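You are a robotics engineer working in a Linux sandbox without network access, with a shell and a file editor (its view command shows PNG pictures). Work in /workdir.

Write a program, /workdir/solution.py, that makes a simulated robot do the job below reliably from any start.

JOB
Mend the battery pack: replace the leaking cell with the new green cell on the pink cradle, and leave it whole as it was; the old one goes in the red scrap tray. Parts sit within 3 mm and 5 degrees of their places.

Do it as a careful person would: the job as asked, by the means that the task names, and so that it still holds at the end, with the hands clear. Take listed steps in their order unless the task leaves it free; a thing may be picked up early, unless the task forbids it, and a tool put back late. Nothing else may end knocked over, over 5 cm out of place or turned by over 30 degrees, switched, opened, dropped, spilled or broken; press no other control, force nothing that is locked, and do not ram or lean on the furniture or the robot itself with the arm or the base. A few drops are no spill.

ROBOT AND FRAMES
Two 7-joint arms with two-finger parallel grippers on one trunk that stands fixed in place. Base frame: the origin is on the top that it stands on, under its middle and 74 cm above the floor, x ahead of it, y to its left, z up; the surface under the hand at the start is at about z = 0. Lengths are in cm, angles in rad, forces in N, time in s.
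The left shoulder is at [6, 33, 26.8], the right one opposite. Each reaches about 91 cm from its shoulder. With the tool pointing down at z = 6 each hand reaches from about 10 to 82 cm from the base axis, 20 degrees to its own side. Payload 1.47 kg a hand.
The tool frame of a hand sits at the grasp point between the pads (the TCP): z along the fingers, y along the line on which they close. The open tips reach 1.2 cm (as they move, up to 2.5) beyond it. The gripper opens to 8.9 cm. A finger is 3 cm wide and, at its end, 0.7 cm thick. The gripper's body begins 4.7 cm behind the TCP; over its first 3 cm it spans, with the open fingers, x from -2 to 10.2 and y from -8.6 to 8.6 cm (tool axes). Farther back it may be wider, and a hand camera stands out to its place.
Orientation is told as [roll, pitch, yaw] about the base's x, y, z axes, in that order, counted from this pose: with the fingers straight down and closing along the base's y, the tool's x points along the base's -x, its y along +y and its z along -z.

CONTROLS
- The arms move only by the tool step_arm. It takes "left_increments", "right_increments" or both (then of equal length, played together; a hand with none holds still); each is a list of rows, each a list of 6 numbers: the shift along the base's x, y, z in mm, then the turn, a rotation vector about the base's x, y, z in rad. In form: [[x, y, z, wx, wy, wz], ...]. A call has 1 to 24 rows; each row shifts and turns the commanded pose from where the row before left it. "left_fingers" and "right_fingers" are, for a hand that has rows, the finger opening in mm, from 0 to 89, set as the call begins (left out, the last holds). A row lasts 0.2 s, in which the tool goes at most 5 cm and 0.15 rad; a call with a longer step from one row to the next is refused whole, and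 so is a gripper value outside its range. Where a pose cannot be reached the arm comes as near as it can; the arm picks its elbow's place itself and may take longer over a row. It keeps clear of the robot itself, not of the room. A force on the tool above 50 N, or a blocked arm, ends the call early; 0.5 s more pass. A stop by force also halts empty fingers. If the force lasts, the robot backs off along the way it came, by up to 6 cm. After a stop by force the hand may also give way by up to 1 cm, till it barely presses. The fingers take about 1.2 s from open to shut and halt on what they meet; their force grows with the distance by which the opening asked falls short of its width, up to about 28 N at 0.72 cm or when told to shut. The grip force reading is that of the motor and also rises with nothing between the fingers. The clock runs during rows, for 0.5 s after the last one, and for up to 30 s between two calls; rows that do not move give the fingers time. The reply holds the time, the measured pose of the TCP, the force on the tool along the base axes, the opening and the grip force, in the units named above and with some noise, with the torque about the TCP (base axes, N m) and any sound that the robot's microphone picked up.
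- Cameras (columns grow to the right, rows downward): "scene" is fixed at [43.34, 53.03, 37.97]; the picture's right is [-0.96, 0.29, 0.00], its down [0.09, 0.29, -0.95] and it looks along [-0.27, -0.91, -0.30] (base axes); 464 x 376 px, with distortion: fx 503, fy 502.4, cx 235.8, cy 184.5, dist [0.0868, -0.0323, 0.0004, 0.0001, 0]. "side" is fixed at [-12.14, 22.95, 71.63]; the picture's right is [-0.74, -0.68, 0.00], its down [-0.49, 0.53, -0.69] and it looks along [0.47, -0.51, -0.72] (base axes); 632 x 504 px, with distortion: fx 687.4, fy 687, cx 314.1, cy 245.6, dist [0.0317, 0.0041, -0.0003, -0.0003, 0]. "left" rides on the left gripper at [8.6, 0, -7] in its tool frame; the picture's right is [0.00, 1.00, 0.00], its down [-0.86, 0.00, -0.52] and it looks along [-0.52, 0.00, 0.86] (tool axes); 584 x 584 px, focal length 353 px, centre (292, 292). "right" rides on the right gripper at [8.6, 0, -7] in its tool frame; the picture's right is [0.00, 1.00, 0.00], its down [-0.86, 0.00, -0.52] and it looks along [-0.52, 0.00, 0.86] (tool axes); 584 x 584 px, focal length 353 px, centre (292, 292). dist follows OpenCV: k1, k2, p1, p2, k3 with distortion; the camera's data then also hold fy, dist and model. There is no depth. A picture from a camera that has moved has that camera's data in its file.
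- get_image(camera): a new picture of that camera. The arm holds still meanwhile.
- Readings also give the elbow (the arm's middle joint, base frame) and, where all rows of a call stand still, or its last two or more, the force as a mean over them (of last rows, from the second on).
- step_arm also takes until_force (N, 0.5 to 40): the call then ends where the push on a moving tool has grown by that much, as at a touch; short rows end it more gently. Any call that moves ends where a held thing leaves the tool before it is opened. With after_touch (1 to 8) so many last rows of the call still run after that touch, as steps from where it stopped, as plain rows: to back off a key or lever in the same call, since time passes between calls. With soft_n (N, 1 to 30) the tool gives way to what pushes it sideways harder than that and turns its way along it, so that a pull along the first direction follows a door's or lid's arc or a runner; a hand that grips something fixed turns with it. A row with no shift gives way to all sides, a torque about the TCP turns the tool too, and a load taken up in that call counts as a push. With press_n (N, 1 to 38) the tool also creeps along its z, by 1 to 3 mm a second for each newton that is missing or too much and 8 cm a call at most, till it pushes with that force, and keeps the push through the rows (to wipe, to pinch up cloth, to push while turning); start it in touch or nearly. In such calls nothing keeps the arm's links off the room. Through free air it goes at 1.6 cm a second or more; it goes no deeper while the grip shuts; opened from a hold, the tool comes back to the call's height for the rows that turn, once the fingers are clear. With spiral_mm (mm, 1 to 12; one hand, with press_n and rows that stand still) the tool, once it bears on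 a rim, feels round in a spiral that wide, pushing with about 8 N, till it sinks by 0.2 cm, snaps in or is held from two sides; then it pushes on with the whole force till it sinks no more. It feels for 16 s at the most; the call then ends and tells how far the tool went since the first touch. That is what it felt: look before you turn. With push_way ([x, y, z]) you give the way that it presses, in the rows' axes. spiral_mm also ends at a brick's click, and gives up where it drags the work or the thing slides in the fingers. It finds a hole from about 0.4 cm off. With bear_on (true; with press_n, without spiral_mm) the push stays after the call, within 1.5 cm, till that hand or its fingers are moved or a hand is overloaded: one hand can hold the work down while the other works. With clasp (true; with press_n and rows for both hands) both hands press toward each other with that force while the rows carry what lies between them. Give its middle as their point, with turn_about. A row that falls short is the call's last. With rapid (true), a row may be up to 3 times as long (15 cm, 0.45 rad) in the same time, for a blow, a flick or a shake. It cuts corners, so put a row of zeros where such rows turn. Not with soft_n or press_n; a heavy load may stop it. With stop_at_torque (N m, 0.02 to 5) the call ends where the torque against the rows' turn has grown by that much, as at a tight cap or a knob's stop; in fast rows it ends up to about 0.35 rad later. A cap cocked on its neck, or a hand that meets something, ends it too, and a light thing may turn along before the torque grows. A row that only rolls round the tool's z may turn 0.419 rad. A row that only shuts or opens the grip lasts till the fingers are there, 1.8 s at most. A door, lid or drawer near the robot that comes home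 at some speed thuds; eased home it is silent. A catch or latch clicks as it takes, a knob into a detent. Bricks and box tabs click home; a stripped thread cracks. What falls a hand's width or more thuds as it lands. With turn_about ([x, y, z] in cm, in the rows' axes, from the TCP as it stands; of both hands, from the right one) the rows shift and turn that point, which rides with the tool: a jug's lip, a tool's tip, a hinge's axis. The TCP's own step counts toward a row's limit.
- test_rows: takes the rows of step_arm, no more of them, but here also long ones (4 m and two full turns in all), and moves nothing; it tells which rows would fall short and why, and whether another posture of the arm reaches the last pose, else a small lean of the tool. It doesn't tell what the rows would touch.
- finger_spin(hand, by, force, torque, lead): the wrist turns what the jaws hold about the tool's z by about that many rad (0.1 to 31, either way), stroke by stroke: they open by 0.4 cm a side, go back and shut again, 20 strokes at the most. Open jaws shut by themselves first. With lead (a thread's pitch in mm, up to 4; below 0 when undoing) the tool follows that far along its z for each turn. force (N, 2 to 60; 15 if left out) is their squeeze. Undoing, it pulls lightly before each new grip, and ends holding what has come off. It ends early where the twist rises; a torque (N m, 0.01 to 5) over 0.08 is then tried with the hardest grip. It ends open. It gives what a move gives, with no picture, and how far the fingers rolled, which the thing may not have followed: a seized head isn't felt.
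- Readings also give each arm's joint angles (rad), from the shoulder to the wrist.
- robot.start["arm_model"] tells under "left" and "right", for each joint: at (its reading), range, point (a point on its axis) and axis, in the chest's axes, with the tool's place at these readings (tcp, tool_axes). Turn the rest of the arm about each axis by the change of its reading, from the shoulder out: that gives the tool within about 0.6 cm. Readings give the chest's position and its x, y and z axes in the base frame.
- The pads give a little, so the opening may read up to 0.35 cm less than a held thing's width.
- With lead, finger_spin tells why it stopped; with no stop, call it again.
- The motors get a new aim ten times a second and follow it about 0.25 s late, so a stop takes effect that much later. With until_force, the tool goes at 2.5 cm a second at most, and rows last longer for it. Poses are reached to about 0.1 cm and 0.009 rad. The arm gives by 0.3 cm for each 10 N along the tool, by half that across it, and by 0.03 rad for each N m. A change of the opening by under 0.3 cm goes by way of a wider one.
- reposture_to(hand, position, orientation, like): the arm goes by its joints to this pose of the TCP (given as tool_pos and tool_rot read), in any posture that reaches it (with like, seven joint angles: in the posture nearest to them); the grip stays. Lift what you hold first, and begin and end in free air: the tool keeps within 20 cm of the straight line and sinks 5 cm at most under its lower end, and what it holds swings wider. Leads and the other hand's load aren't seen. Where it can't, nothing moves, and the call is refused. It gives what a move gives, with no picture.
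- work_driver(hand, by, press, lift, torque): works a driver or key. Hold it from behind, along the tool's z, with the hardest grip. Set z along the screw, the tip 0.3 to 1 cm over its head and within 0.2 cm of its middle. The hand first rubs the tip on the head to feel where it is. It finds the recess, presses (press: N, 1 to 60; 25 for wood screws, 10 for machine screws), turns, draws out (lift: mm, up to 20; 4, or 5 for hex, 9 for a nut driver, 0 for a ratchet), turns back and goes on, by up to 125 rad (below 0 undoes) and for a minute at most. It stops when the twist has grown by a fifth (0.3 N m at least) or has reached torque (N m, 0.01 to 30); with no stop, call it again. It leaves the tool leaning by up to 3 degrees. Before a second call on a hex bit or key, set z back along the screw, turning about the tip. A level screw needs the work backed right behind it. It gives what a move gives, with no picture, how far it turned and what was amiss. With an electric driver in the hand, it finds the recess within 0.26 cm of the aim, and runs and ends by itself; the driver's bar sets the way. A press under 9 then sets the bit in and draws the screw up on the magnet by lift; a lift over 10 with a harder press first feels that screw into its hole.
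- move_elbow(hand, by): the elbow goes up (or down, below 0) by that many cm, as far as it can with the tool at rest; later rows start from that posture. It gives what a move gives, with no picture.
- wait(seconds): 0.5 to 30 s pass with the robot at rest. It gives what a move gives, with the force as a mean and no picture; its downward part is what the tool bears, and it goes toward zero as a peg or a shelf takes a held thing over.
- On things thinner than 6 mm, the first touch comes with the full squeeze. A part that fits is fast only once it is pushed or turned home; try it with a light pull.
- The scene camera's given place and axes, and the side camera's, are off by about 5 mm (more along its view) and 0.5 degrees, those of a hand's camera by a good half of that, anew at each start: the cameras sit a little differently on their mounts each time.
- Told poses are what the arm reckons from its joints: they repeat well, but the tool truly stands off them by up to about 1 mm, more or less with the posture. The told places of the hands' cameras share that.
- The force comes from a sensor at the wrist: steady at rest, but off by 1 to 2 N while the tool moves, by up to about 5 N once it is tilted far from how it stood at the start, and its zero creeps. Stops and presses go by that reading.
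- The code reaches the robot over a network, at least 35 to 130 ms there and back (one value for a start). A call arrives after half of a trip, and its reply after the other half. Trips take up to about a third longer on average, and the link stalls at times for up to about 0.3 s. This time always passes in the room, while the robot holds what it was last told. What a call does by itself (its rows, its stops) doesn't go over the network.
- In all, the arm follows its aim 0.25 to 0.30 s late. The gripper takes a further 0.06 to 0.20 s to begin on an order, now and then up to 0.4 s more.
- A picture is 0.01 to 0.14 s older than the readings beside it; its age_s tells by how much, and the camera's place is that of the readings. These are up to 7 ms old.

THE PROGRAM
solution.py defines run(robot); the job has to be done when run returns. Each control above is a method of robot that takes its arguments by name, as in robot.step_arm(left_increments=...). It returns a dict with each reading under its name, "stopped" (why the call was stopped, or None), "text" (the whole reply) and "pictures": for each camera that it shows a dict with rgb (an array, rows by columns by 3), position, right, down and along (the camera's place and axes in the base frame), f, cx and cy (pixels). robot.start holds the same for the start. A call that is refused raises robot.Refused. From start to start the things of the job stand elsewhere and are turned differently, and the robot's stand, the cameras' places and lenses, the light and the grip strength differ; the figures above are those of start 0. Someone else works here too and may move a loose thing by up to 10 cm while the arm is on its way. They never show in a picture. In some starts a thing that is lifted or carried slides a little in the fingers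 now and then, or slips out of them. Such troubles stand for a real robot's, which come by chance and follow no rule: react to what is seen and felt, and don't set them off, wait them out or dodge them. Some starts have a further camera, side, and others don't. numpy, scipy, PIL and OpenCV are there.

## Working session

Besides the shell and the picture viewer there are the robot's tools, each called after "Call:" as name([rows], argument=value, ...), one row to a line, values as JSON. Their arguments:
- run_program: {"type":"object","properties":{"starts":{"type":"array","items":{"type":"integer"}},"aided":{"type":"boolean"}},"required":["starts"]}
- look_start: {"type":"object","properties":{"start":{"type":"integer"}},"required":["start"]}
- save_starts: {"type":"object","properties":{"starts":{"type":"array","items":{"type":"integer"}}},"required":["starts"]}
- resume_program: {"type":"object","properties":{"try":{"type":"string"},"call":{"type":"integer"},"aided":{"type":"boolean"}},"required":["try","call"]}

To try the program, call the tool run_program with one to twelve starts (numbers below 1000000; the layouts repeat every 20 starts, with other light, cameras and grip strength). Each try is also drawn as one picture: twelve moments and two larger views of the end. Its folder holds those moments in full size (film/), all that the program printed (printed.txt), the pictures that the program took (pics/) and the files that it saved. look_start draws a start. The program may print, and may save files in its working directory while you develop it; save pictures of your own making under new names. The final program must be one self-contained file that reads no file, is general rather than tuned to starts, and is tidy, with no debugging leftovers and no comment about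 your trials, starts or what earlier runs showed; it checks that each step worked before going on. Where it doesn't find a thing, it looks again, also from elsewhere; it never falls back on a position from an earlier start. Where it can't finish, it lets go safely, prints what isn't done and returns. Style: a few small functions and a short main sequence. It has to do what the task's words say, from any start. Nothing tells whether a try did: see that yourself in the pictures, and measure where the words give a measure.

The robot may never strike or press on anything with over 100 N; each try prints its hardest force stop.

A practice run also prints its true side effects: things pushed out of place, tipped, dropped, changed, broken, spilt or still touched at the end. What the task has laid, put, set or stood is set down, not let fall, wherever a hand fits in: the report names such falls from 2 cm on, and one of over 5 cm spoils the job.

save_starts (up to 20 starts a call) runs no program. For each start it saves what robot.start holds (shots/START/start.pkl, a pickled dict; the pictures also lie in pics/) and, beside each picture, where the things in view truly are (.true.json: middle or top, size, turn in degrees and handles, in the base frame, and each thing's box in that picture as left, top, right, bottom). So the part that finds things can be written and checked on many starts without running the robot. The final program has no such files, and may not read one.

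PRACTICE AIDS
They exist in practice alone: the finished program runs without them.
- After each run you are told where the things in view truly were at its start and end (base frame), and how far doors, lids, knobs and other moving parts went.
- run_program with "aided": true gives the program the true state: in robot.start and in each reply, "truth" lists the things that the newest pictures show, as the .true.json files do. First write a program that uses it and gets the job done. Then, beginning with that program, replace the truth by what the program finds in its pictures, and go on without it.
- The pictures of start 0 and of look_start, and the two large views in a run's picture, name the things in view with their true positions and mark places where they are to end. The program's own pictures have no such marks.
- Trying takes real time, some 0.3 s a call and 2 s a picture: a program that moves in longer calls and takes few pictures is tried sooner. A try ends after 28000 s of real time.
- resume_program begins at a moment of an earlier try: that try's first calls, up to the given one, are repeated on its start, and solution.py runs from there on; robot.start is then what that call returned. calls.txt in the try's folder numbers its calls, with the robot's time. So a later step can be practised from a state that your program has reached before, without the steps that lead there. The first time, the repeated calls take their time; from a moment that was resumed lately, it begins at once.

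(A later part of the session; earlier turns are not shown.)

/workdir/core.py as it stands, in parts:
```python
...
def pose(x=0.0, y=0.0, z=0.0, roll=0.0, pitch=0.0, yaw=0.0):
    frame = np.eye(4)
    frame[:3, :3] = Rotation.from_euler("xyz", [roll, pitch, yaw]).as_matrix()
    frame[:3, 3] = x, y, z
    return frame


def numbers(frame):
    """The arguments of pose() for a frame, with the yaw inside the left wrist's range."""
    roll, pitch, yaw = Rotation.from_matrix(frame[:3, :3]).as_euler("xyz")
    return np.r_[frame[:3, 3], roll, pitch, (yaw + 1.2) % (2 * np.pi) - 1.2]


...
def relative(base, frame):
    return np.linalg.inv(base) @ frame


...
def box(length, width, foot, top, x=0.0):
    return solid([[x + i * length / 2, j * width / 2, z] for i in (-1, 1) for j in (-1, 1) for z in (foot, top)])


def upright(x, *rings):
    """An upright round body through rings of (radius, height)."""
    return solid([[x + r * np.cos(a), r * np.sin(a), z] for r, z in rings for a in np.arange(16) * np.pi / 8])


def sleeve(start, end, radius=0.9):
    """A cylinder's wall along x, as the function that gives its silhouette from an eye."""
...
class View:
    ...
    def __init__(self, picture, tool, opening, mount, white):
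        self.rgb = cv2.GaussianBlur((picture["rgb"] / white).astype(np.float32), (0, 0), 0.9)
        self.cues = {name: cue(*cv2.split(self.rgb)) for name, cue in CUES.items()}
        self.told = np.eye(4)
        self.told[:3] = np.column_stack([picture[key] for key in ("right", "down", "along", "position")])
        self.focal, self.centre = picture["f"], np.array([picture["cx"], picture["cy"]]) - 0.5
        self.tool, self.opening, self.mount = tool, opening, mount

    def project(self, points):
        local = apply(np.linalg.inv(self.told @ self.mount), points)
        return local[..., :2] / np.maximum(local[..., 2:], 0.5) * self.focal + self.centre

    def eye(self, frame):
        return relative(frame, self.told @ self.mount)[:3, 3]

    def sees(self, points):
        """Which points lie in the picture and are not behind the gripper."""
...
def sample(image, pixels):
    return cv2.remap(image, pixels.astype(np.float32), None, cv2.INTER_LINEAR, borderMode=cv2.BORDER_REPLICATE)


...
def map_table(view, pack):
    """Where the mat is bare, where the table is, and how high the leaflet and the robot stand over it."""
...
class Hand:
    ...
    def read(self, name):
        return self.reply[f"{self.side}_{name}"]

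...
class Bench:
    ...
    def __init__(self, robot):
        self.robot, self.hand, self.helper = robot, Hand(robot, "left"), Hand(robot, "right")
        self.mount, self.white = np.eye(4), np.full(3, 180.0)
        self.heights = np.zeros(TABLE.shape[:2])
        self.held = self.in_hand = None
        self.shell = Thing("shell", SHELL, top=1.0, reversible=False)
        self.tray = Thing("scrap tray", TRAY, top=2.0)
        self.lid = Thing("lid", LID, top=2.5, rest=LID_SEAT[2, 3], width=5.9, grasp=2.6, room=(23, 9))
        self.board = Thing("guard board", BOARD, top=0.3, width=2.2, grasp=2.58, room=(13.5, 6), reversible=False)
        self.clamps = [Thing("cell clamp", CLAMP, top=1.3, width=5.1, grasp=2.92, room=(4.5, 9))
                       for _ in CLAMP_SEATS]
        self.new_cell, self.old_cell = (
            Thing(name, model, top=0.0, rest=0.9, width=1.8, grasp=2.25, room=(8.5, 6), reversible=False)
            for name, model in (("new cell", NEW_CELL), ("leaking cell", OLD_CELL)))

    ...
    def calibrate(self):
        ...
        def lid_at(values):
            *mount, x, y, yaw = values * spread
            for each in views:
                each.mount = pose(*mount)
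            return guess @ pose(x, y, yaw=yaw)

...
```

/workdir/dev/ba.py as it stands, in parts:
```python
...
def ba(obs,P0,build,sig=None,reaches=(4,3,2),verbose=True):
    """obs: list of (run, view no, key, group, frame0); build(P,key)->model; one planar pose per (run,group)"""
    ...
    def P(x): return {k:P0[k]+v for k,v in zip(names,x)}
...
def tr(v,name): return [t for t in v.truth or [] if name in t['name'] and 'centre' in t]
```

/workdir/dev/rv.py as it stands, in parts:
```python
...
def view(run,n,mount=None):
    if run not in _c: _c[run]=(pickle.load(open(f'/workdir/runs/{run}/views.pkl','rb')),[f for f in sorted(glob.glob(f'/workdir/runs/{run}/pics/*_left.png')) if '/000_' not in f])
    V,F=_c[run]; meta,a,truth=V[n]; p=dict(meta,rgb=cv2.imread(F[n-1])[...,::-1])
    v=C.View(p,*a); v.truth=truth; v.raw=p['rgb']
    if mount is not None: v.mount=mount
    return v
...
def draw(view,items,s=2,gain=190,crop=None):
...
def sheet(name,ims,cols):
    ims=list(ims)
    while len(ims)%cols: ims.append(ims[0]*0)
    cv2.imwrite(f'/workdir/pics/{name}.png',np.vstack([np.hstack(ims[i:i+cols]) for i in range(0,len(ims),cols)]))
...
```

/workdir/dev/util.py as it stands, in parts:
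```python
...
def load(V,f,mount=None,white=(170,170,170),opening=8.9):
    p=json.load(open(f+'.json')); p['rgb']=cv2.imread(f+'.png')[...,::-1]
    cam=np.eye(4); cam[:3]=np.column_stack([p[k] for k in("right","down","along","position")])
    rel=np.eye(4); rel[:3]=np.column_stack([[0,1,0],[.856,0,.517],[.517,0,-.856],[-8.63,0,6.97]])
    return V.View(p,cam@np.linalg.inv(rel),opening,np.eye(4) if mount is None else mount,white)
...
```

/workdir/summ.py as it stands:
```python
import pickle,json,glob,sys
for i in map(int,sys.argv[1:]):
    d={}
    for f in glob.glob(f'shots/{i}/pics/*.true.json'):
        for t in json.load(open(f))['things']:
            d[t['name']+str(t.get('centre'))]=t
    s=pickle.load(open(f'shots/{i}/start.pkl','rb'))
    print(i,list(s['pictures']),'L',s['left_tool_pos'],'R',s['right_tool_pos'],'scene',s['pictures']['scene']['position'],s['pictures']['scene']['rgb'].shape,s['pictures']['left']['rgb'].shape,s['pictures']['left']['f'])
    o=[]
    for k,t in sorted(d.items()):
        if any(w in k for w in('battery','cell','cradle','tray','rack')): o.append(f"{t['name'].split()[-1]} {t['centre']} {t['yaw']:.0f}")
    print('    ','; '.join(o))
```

```bash
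cd /workdir && grep -v -E "settle|check_hold|-> (True|False)|^ *File|^    " runs/010_start11/log.txt | cut -c1-150 | sed -n '/attempt  scrap/,/free_hands/p' | head -60;  grep -E "free_spot|-> \(|!!|##" runs/010_start9/log.txt | cut -c1-150 | head -12
```

```text
153   188 attempt  scrap (0.00 1.70 1.20|0.000 0.000 3.142)
153   188  search  scrap tray
157   195   fit v27 red scrap 0.92 (18.62 -20.80 0.00|0.000 0.000 1.610) err [ 0.02 -0.1   0.  ] yaw 92.0 tilt 0
157   195  grip  leaking cell True
157   195   locate  leaking cell True
161   199    fit v28 leaking 0.89 (26.36 -16.03 1.20|0.000 0.000 4.703) err [-0.14 -0.03 -0.  ] yaw -90.0 tilt 9
163   201    at (26.35 -16.05 5.24|0.000 0.004 1.562) [-0.3, -0.1, -0.2]
163   201   lower left (26.36 -16.03 3.45|0.000 0.000 1.561) 4
164   204    at (26.40 -16.01 3.45|-0.007 0.000 1.562) [-0.4, 0.0, 0.4]
165   205   in_hand (-0.01 0.06 -2.29|-0.007 -0.000 3.141) 1.8
165   205  set_down  (18.62 -20.80 1.30|-0.007 -0.000 4.712) 1.00
169   208    fit v29 leaking 0.62 (18.57 -20.47 4.20|-0.014 0.040 4.704) err [-0.13  0.23 -0.3 ] yaw -90.0 tilt 9
169   208    in_hand (0.37 0.11 -2.62|-0.008 0.035 3.133) 1.8
172   211    at (18.78 -21.05 4.93|0.000 0.040 1.579) [-0.1, 0.1, -0.6]
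173   211    fit v30 leaking 0.67 (18.66 -21.10 2.64|-0.008 -0.041 4.714) err [-0.04 -0.   -0.06] yaw -90.0 tilt 9
173   211    in_hand (0.04 0.12 -2.29|-0.008 -0.001 3.135) 1.8
174   212    at (18.70 -20.86 4.57|0.000 -0.005 1.576) [-0.4, 0.1, -0.5]
175   212    fit v31 leaking 0.67 (18.58 -20.83 2.28|-0.008 0.003 4.711) err [-0.12 -0.03 -0.02] yaw -90.0 tilt 8
175   212    in_hand (0.02 0.12 -2.29|-0.008 -0.002 3.135) 1.8
175   212   lower left (18.74 -20.82 3.09|-0.001 -0.002 1.577)
176   214    at (18.67 -20.79 3.60|-0.000 -0.003 1.574) [-0.1, -0.2, 0.3]
176   214   -> 0.01
177   215  release  (18.62 -20.80 1.30|-0.007 -0.000 4.712)
179   218 attempt  install new cell (0.00 1.70 1.20|0.000 0.000 3.142) 2.00
179   218  grip  new cell True
179   218   locate  new cell True
183   224    fit v32 green cell 0.81 (38.47 -11.90 0.90|0.000 0.000 3.195) err [-0.13 -0.    0.  ] yaw -177.0 tilt 0
188   229    at (38.40 -11.91 5.02|-0.001 -0.000 0.057) [-0.1, 0.0, -0.1]
188   229   lower left (38.47 -11.90 3.15|0.000 0.000 0.053) 4
189   231    at (38.53 -11.90 3.11|0.000 0.000 0.049) [0.0, 0.2, 0.1]
190   233   in_hand (-0.07 0.01 -2.24|-0.001 -0.002 3.146) 1.8
190   233  locate  shell
195   239   fit v33 shell 0.60 (28.10 -15.98 0.00|0.000 0.000 1.554) err [-0.02  0.02 -0.  ] yaw -91.0 tilt 0
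195   239  set_down  (26.40 -15.95 1.20|0.000 0.000 4.696) 2.00
198   240    fit v34 green cell 0.56 (26.29 -15.82 4.56|0.003 -0.002 4.693) err [-0.11 -0.02 -0.04] yaw -91.0 tilt 2
198   240    in_hand (0.03 0.10 -2.29|-0.001 -0.002 3.136) 1.8
202   244    at (26.52 -16.08 5.51|-0.005 -0.003 1.557) [-0.1, 0.2, -0.9]
203   244    fit v35 green cell 0.55 (26.43 -16.16 3.38|0.004 -0.009 4.695) err [-0.07 -0.16  0.08] yaw -91.0 tilt 2
203   244    in_hand (-0.09 0.10 -2.13|-0.001 -0.012 3.138) 1.8
207   248    at (26.48 -15.89 5.34|-0.004 -0.012 1.566) [-0.1, 0.2, -0.6]
208   248    fit v36 green cell 0.53 (26.40 -15.93 3.28|0.003 0.004 4.705) err [-0.1  -0.13  0.18] yaw -90.0 tilt 2
208   248    in_hand (-0.07 0.09 -2.06|-0.001 -0.008 3.139) 1.8
208   248   lower left (26.49 -15.90 2.76|-0.001 -0.008 1.557)
209   251    at (26.53 -15.94 4.02|-0.003 -0.012 1.557) [-0.1, 0.0, 0.3]
209   251   -> 0.76
209   251  locate  shell
214   254   fit v37 shell 0.58 (28.11 -15.99 0.00|0.000 0.000 1.553) err [-0.02  0.01 -0.  ] yaw -91.0 tilt 0
214   254  set_down  (26.41 -15.96 1.20|0.000 0.000 4.695) 2.00
217   256    fit v38 green cell 0.53 (26.41 -15.83 4.64|-0.003 0.005 4.694) err [-0.09 -0.03  0.04] yaw -91.0 tilt 2
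217   256    in_hand (0.03 0.10 -2.21|-0.001 -0.002 3.137) 1.8
219   258    at (26.53 -15.99 5.39|0.000 0.000 1.555) [-0.3, -0.1, -0.8]
220   258    fit v39 green cell 0.54 (26.42 -16.04 3.29|-0.001 -0.008 4.694) err [-0.08 -0.14  0.09] yaw -91.0 tilt 2
220   258    in_hand (-0.05 0.11 -2.10|-0.001 -0.008 3.139) 1.8
224   261    at (26.51 -15.87 5.29|0.000 -0.005 1.561) [-0.1, 0.2, -0.7]
225   261    fit v40 green cell 0.53 (26.39 -15.93 3.18|-0.001 -0.003 4.696) err [-0.11 -0.13  0.08] yaw -91.0 tilt 2
225   261    in_hand (-0.07 0.12 -2.11|-0.001 -0.008 3.135) 1.8
225   261   lower left (26.52 -15.91 2.81|-0.001 -0.008 1.560)
226   264    at (26.51 -15.92 4.01|0.000 -0.005 1.561) [-0.2, 0.0, -0.7]
226   264   -> 0.70
226   264  locate  shell
 33    44  free_spot  lid
 37    47   -> (25.80 -18.20 0.00|0.000 0.000 1.571)
 51    73  ## step_arm heard: pop
 73    98   -> (0.00 1.70 1.20|0.000 0.000 3.142)
 73    98  -> (0.00 1.70 1.20|0.000 0.000 3.142)
 73    98  free_spot  guard board
 77   101   -> (10.20 12.40 0.00|0.000 0.000 1.568)
 85   111   !! Trouble('there is no clear way for the hand')
 95   121  free_spot  guard board
 99   124   -> (10.20 12.60 0.00|0.000 0.000 1.568)
107   134   !! Trouble('there is no clear way for the hand')
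115   142  free_spot  guard board
```

```bash
cd /workdir/dev && python3 - <<'E'
from rv import *
from scipy.spatial.transform import Rotation as R
for run in ('010_start0','010_start11'):
  print(run,'mount',C.numbers(view(run,7).mount))
  r0=None
  for n in (1,2,3,4,5,8,9,10,11,14,15,16,19,20,30,31,36,37,38,42):
    v=view(run,n); r=C.relative(v.tool,v.told); r0=r if r0 is None else r0
    print(n,C.numbers(v.tool)[[0,1,2,5]].round(1),r[:3,3],R.from_matrix(r[:3,:3]@r0[:3,:3].T).as_rotvec())
E
```

```text
010_start0 mount [ 0.201  0.266 -0.637 -0.006  0.002 -0.002]
1 [ 25.  -21.   29.    1.6] [-8.608  0.1    6.956] [ 0. -0. -0.]
2 [ 28.7 -13.9   9.    1.6] [-8.622  0.094  6.974] [ 0.002 -0.001 -0.001]
3 [31.7 -8.5 13.9  1.6] [-8.624  0.093  7.005] [0.002 0.    0.   ]
4 [ 31.6 -11.4  10.    3.1] [-8.541 -0.003  6.984] [ 0.002 -0.002 -0.   ]
5 [28.7 -9.4  8.1  4.7] [-8.63  -0.077  6.98 ] [ 0.003 -0.003 -0.001]
8 [ 28.2 -11.    6.8   4.7] [-8.636 -0.099  6.987] [ 0.001 -0.002  0.   ]
9 [19.7  0.1  6.7  4.7] [-8.606 -0.069  6.977] [ 0.002 -0.002  0.   ]
10 [19.6  0.1  3.1  4.7] [-8.649 -0.056  6.987] [ 0.001 -0.003 -0.   ]
11 [ 28.3 -15.6   7.3   1.6] [-8.654  0.092  6.963] [-0.    -0.002  0.   ]
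14 [ 28.2 -10.9   6.7   1.6] [-8.605  0.101  7.017] [ 0.001 -0.    -0.001]
15 [ 35.4 -10.8   6.7   1.6] [-8.607  0.105  7.007] [0.    0.    0.001]
16 [ 35.5 -10.9   3.3   1.6] [-8.61   0.062  6.965] [0.001 0.001 0.001]
19 [ 37.5 -20.8   6.8   1.6] [-8.59   0.129  6.92 ] [ 0.    -0.001 -0.002]
20 [ 37.7 -20.4   3.2   1.6] [-8.642  0.097  6.97 ] [ 0.001 -0.001 -0.001]
30 [ 26.5 -11.    6.8   1.6] [-8.604  0.088  6.953] [ 0.001 -0.001 -0.   ]
31 [ 29.7 -32.2   6.8   3.1] [-8.515 -0.043  6.974] [ 0.004 -0.001 -0.001]
36 [ 28.2 -15.5   7.5   1.6] [-8.62   0.092  6.97 ] [ 0.001 -0.    -0.001]
37 [ 26.5 -10.9   6.8   1.6] [-8.604  0.065  6.973] [ 0.001 -0.002  0.001]
38 [ 26.6 -11.    5.4   1.6] [-8.623  0.11   6.982] [-0.    -0.    -0.002]
42 [ 28.2 -14.3   6.8   1.6] [-8.588  0.061  6.916] [ 0.001 -0.002  0.001]
010_start11 mount [-0.043  0.172  0.224  0.004 -0.004  0.001]
1 [ 25.1 -21.   29.    1.6] [-8.644  0.102  6.965] [ 0.  0. -0.]
2 [ 28.  -18.6   9.    1.6] [-8.665  0.084  6.967] [-0.001 -0.     0.001]
3 [ 31.1 -13.2  14.    1.6] [-8.676  0.067  6.958] [-0. -0. -0.]
4 [ 31.1 -16.2  10.    3.1] [-8.543  0.068  6.964] [-0.001 -0.001  0.001]
5 [ 28.2 -14.1   8.    4.7] [-8.538 -0.056  6.976] [-0.003 -0.002  0.   ]
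8 [ 28.3 -16.1   6.9   4.7] [-8.595 -0.12   6.974] [-0.002 -0.001  0.001]
9 [18.2 -0.9  6.8  4.7] [-8.59  -0.079  6.94 ] [-0.002 -0.001  0.001]
10 [18.3 -0.9  3.1  4.7] [-8.595 -0.072  6.973] [-0.002 -0.001  0.   ]
11 [ 28.2 -20.7   7.4   1.6] [-8.671  0.059  6.984] [ 0.    -0.     0.001]
14 [ 28.2 -16.    6.8   1.6] [-8.696  0.062  6.954] [-0.    -0.002  0.   ]
15 [ 35.7 -23.    6.7   1.6] [-8.594  0.104  6.954] [-0.002  0.001  0.001]
16 [ 35.9 -23.    3.3   1.6] [-8.694  0.093  6.957] [ 0.    -0.001  0.   ]
19 [ 28.  -19.4   6.8   1.6] [-8.696  0.062  6.987] [ 0.001 -0.001  0.001]
20 [ 43.3 -18.8   6.8   1.6] [-8.68   0.085  6.98 ] [-0.002 -0.001  0.001]
30 [ 18.8 -21.    4.9   1.6] [-8.666  0.099  6.989] [-0. -0.  0.]
31 [ 18.7 -20.9   4.6   1.6] [-8.685  0.095  6.974] [ 0.    -0.001 -0.   ]
36 [ 26.5 -15.9   5.3   1.6] [-8.647  0.05   7.005] [ 0.001 -0.001  0.002]
37 [ 28.  -20.6   7.4   1.6] [-8.689  0.093  6.967] [ 0.    -0.001  0.001]
38 [ 26.5 -15.9   6.8   1.6] [-8.673  0.084  6.971] [-0.001 -0.002  0.   ]
42 [ 26.6 -15.8   6.8   1.6] [-8.701  0.099  6.879] [ 0.    -0.003  0.001]
```

```bash
cd /workdir && python3 - <<'E'
s=open('core.py').read()
s=s.replace('''        self.told = np.eye(4)
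        self.told[:3] = np.column_stack([picture[key] for key in ("right", "down", "along", "position")])
''','')
s=s.replace("self.told @ self.mount","self.tool @ self.mount")
s=s.replace('''        self.mount, self.white = np.eye(4), np.full(3, 180.0)
''','''        camera = np.column_stack([robot.start["pictures"]["left"][key] for key in ("right", "down", "along", "position")])
        self.mount = relative(self.hand.frame, np.vstack([camera, [0, 0, 0, 1]]))
        self.white = np.full(3, 180.0)
''')
s=s.replace("each.mount = pose(*mount)","each.mount = self.mount @ pose(*mount)")
open('core.py','w').write(s)
s=open('dev/rv.py').read()
s=s.replace("    if mount is not None","""    if abs(v.mount[0,3])<3:
        rel=np.eye(4); rel[:3]=np.column_stack([[0,1,0],[.856,0,.517],[.517,0,-.856],[-8.63,0,6.97]]); v.mount=rel@v.mount
    if mount is not None""")
open('dev/rv.py','w').write(s)
E
cd dev && cat > ba1.py <<'E'
from ba import *
P0=dict(L=21.5,W=5.9,top=.85,foot=0.2,cx=-13.4,cw=2.9,ct=1.8,g0=-13.44,g1=-12.2,gw=2.24,gz=1.82,lx=0.,ll=13.,lw=3.6,lz=3.5,px=3.45,pr=.25,ps=2.9,pt=.12,pz=3.1,pf=1.)
def build(P,key):
    m=[(C.box(P['L'],P['W'],P['foot'],P['top']),'dark'),(C.box(-10.8-P['cx'],P['cw'],.2,P['ct'],(P['cx']-10.8)/2),'dark'),(C.box(P['g1']-P['g0'],P['gw'],P['gz'],P['gz'],(P['g0']+P['g1'])/2),'warm')]
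    if key=='closed': return m[1:]+[(C.box(P['ll'],P['lw'],P['lz'],P['lz'],P['lx']),'white')]
    return m+[(C.upright(s*P['px'],(P['pr'],P['pf']),(P['pr'],P['ps']),(P['pt'],P['pz'])),'white') for s in(-1,1)]*2
obs=[]
for run,(x,y) in (('010_start0',(28.3,-11)),('010_start9',(18.3,-16)),('010_start11',(28.3,-16))):
    obs+=[(run,n,'closed',0,C.pose(x,y,yaw=np.pi/2)) for n in (1,2,3,4,5,8)]
obs+=[('010_start0',n,'open',1,C.pose(28.27,-11,yaw=np.pi/2)) for n in (29,30,36,37,41)]
obs+=[('010_start11',n,'open',1,C.pose(28.17,-16,yaw=np.pi/2-.012)) for n in (33,34,37)]
ba(obs,P0,build,sig=dict(lx=.001),reaches=(8,5,3,2))
E
python3 ba1.py
```

```text
median px 0.26 L=21.568±0.045 W=5.632±0.013 top=1.414±0.029 foot=0.628±0.128 cx=-13.492±0.012 cw=2.913±0.009 ct=1.665±0.027 g0=-13.398±0.011 g1=-12.153±0.009 gw=2.247±0.009 gz=1.670±0.027 lx=0.000±0.001 ll=12.999±0.012 lw=3.634±0.005 lz=3.355±0.019 px=3.455±0.016 pr=0.267±0.006 ps=2.760±0.047 pt=0.176±0.075 pz=2.892±0.079 pf=0.928±0.053
010_start0 dmount [-0.008 -0.024  0.051  0.002  0.002 -0.002]
010_start11 dmount [-0.086 -0.025  0.077  0.002  0.005 -0.002]
010_start9 dmount [-0.062 -0.035  0.085  0.002  0.004  0.002]
('010_start0', 0) [ 0.011 -0.03   0.001]
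('010_start0', 1) [0.049 0.039 0.002]
('010_start11', 0) [-0.016 -0.005 -0.001]
('010_start11', 1) [0.001 0.028 0.004]
('010_start9', 0) [ 0.037 -0.003 -0.   ]
```

```bash
cd /workdir/dev && sed -i 's/sig=dict(lx=.001)/sig=dict(lx=.001,lz=.001,W=.001,foot=.001,pt=.02,cx=.03)/' ba1.py && python3 ba1.py && python3 - <<'E'
from rv import *
run='010_start0'
def z(n,box,s=8,g=.7): return cv2.resize(draw(view(run,n),[],s,gain=g,crop=box),(480,640))
sheet('a',[z(30,(260,215,440,455),4),z(37,(260,215,440,455),4),z(38,(260,215,440,455),4),z(41,(200,215,380,455),4),z(16,(170,180,410,500),4),z(31,(100,100,460,580),2)],3)
E
```

```text
median px 0.25 L=21.347±0.021 W=5.900±0.001 top=0.778±0.023 foot=0.200±0.001 cx=-13.474±0.010 cw=2.908±0.008 ct=1.816±0.020 g0=-13.383±0.010 g1=-12.142±0.008 gw=2.242±0.009 gz=1.831±0.020 lx=0.000±0.001 ll=12.988±0.011 lw=3.631±0.004 lz=3.500±0.001 px=3.446±0.013 pr=0.267±0.006 ps=2.914±0.030 pt=0.120±0.020 pz=3.080±0.038 pf=1.036±0.058
010_start0 dmount [-0.019  0.056 -0.055  0.002  0.002 -0.   ]
010_start11 dmount [-0.085  0.046 -0.038  0.001  0.005 -0.001]
010_start9 dmount [-0.062  0.053 -0.031  0.003  0.004  0.002]
('010_start0', 0) [ 0.012 -0.027 -0.001]
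('010_start0', 1) [ 0.046  0.018 -0.   ]
('010_start11', 0) [-0.013 -0.004 -0.002]
('010_start11', 1) [-0.006  0.009  0.002]
('010_start9', 0) [ 0.038 -0.004 -0.   ]
```

View /workdir/pics/a.png

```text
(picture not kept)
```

```bash
cd /workdir/dev && cat > ba2.py <<'E'
from ba import *
# shell + label pin the camera down; the parts' own dimensions are then free
P0=dict(c0=-3.2,c1=2.4,c1r=2.4,c2=3.2,cr=.9,crr=.9,kl=2.0,kw=5.1,kf=1.05,kh=.28,bl=11.6,bw=2.2,bt=.16,sl=3.2,sw=2.2,sx=0,bh=.3,hx=3.45,n0=-5.65,n1=-4.45,nw=1.8,nt=.56)
def build(P,key):
    m=[(C.box(21.4,5.9,.2,.8),'dark'),(C.box(1.24,2.24,1.83,1.83,-12.76),'warm')]
    if key=='closed': return m[1:]+[(C.box(13,3.63,3.5,3.5),'white')]
    if key=='cell': return [(C.sleeve(P['c0'],P['c1'],P['cr']),'green'),(C.sleeve(P['c1r'],P['c2'],P['crr']),'red')]
    if key.startswith('clamp'): return [(C.box(P['kl'],P['kw'],P['kf'],1.4),'white')]+([(C.upright(0,(P['kh'],1.4)),'dark')]*3 if key=='clamp' else [])
    if key.startswith('board'): return [(C.box(P['bl'],P['bw'],0,P['bt']),'blue'),(C.box(P['sl'],P['sw'],.6,.6,P['sx']),'white'),(C.box(P['n1']-P['n0'],P['nw'],.16,P['nt'],(P['n0']+P['n1'])/2),'white')]+([(C.upright(-P['hx'],(P['bh'],.16)),'dark')]*2 if key=='board' else [])
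obs=[]
for run,(x,y) in (('010_start0',(28.3,-11)),('010_start9',(18.3,-16)),('010_start11',(28.3,-16))):
    obs+=[(run,n,'closed','0',C.pose(x,y,yaw=np.pi/2)) for n in (1,2,3,4,5,8)]
    N=len(pickle.load(open(f'../runs/{run}/views.pkl','rb')))
    for n in range(2,N+1):
        v=view(run,n)
        if v.tool[2,3]>15: continue
        for name,key,zs,h in (('green cell','cell',(.9,),0),('clamp','clamp',(.7,1.8),.7),('board','board',(.3,2.8),.3)):
            for t in tr(v,name):
                c=np.array(t['centre'])
                if c[2] in zs and np.linalg.norm(c[:2]-v.tool[:2,3])<(9 if key!='cell' else 14) and n<45:
                    T=C.pose(c[0],c[1],c[2]-h,yaw=np.radians(t['yaw']+(0 if key=='cell' else 180)))
                    obs.append((run,n,key+('_in' if c[2]>1.5 else ''),key+str(c),T))
print(len(obs))
ba(obs,P0,build,sig=dict(hx=.001,sx=.001,bt=.01,c0=.05),reaches=(6,4,3,2))
E
python3 ba2.py
```

```text
139
median px 0.26 c0=-3.194±0.037 c1=2.334±0.038 c1r=2.443±0.038 c2=3.170±0.038 cr=0.893±0.002 crr=0.894±0.005 kl=1.984±0.007 kw=5.095±0.005 kf=1.388±0.011 kh=0.261±0.009 bl=11.552±0.008 bw=2.170±0.004 bt=0.173±0.005 sl=3.195±0.005 sw=2.200±0.004 sx=-0.000±0.001 bh=0.361±0.005 hx=3.450±0.001 n0=-5.577±0.005 n1=-4.483±0.005 nw=1.795±0.008 nt=0.601±0.011
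010_start0 dmount [ 0.009  0.057 -0.077  0.002  0.001 -0.002]
010_start11 dmount [-0.071 -0.004 -0.049 -0.001  0.004 -0.004]
010_start9 dmount [-0.06  -0.008 -0.032  0.001  0.004 -0.001]
('010_start0', '0') [ 0.012 -0.031  0.   ]
('010_start0', 'board[ 28.3 -11.    2.8]') [ 0.061 -0.034  0.001]
('010_start0', 'board[ 35.5 -10.9   0.3]') [ 0.001 -0.038  0.006]
('010_start0', 'cell[ 14.9 -15.3   0.9]') [-0.066 -0.045  0.004]
('010_start0', 'clamp[ 28.3 -14.4   1.8]') [ 0.03  -0.029 -0.003]
('010_start0', 'clamp[ 37.8 -20.    0.7]') [0.064 0.005 0.   ]
('010_start0', 'clamp[28.3 -7.5  1.8]') [ 0.007 -0.021  0.001]
('010_start11', '0') [-0.009 -0.013  0.   ]
('010_start11', 'board[ 28.3 -16.    2.8]') [-0.009  0.044 -0.003]
('010_start11', 'board[ 35.9 -22.8   0.3]') [ 0.011 -0.038 -0.007]
('010_start11', 'cell[ 38.6 -11.9   0.9]') [ 0.042 -0.056  0.01 ]
('010_start11', 'clamp[ 28.2 -12.5   1.8]') [-0.058 -0.037 -0.005]
('010_start11', 'clamp[ 28.2 -19.4   1.8]') [-0.047 -0.035 -0.005]
('010_start11', 'clamp[ 28.3 -12.5   1.8]') [-0.062  0.036  0.003]
('010_start11', 'clamp[ 43.5 -19.    0.7]') [-0.031  0.219 -0.001]
('010_start11', 'clamp[36.2 -4.2  0.7]') [0.045 0.041 0.01 ]
('010_start9', '0') [ 0.027 -0.013  0.002]
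('010_start9', 'board[ 18.3 -16.    2.8]') [ 0.037 -0.02   0.002]
('010_start9', 'board[ 18.3 -16.1   2.8]') [0.044 0.003 0.005]
('010_start9', 'cell[ 8.8 -9.9  0.9]') [ 0.044  0.028 -0.011]
('010_start9', 'clamp[ 18.3 -12.5   1.8]') [-0.012 -0.005  0.001]
('010_start9', 'clamp[ 18.3 -12.6   1.8]') [0.052 0.    0.001]
('010_start9', 'clamp[ 18.3 -19.4   1.8]') [-0.003 -0.023 -0.001]
('010_start9', 'clamp[ 18.3 -19.5   1.8]') [ 0.071 -0.026 -0.   ]
```

```bash
cd /workdir/dev && cat > top.py <<'E'
from rv import *
def top(run,n,pack,s=2):
    v=view(run,n); col=C.sample(v.rgb,v.project(C.TABLE))*v.sees(C.TABLE)[...,None]
    mat,table,h=C.map_table(v,pack)
    a=np.clip(col[...,::-1]*200,0,255).astype(np.uint8); b=np.dstack([mat*200,table*200,np.clip(h*16,0,255)]).astype(np.uint8)
    out=[]
    for im in (a,b):
        im=im.copy(); im[30::50,::3]=255; im[::3,10::50]=255
        out.append(cv2.resize(np.ascontiguousarray(im[::-1,::-1]),None,fx=s,fy=s))
    return out
if __name__=='__main__':
    sheet('a',top('010_start9',7,C.pose(18.3,-16))+top('010_start9',14,C.pose(18.3,-16)),2)
E
python3 top.py; cd ..; python3 summ.py $(seq 0 19) | grep leaflet | sed -E 's/shell [^;]*; //; s/rack [^;]*; //; s/cradle [^;]*; //; s/, [0-9.]+\]/]/g' | cat -n
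```

```text
     1	     leaflet [56.3, -23.2] -87; lid [28.3, -11.0] -90; cell [14.9, -15.3] -109; tray [29.8, -33.2] 0
     2	     leaflet [47.2, -24.4] -91; lid [18.3, -16.0] -90; cell [30.2, -19.1] 145; tray [19.8, -38.2] 0
     3	     leaflet [56.4, -16.6] -88; lid [28.3, -11.0] -90; cell [13.7, -15.0] -147; tray [38.5, -19.0] -79
     4	     leaflet [46.2, -23.1] -71; lid [18.3, -16.0] -90; cell [25.2, -27.5] 119; tray [19.8, -38.2] 0
     5	     leaflet [53.9, -17.2] -87; lid [28.3, -11.0] -90; cell [36.5, -10.4] 134; tray [29.8, -33.2] 0
     6	     leaflet [59.8, -12.1] -93; lid [28.3, -11.0] -90; cell [17.2, -3.6] 176; tray [39.4, -19.3] 113
     7	     leaflet [48.4, -19.1] -90; lid [18.3, -16.0] -90; cell [28.4, -27.5] 165; tray [19.8, -38.2] 0
     8	     leaflet [57.3, -16.5] -90; lid [28.3, -16.0] -90; cell [40.7, -11.1] -113; tray [38.3, -24.0] -98
     9	     leaflet [54.0, -16.1] -101; lid [23.3, -11.0] -90; cell [35.2, -14.1] -157; tray [24.8, -33.2] 0
    10	     leaflet [44.7, -22.0] -74; lid [18.3, -16.0] -90; cell [8.8, -9.9] 23; tray [19.8, -38.2] 0
    11	     leaflet [51.3, -17.6] -88; lid [23.3, -16.0] -90; cell [34.1, -17.0] 47; tray [24.8, -38.2] 0
    12	     leaflet [60.0, -17.2] -94; lid [28.3, -16.0] -90; cell [38.6, -11.9] -177; tray [18.6, -20.7] 92
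    13	     leaflet [56.4, -21.7] -104; lid [28.3, -11.0] -90; cell [18.0, -6.3] 62; tray [29.8, -33.2] 0
    14	     leaflet [54.3, -24.0] -92; lid [23.3, -16.0] -90; cell [36.4, -17.8] -170; tray [24.8, -38.2] 0
    15	     leaflet [41.1, -25.6] -85; lid [18.3, -16.0] -90; cell [2.0, -15.8] -34; tray [19.8, -38.2] 0
    16	     leaflet [53.6, -25.1] -80; lid [28.3, -11.0] -90; cell [18.1, 3.3] -3; tray [29.8, -33.2] 0
    17	     leaflet [56.8, -12.6] -73; lid [28.3, -11.0] -90; cell [15.0, -4.7] 42; tray [29.8, -33.2] 0
    18	     leaflet [53.4, -24.0] -89; lid [28.3, -11.0] -90; cell [7.8, -12.2] 3; tray [29.8, -33.2] 0
    19	     leaflet [51.4, -14.5] -74; lid [23.3, -11.0] -90; cell [31.6, 5.1] -98; tray [24.8, -33.2] 0
    20	     leaflet [54.6, -21.5] -107; lid [28.3, -11.0] -90; cell [17.4, -22.9] -48; tray [29.8, -33.2] 0
```

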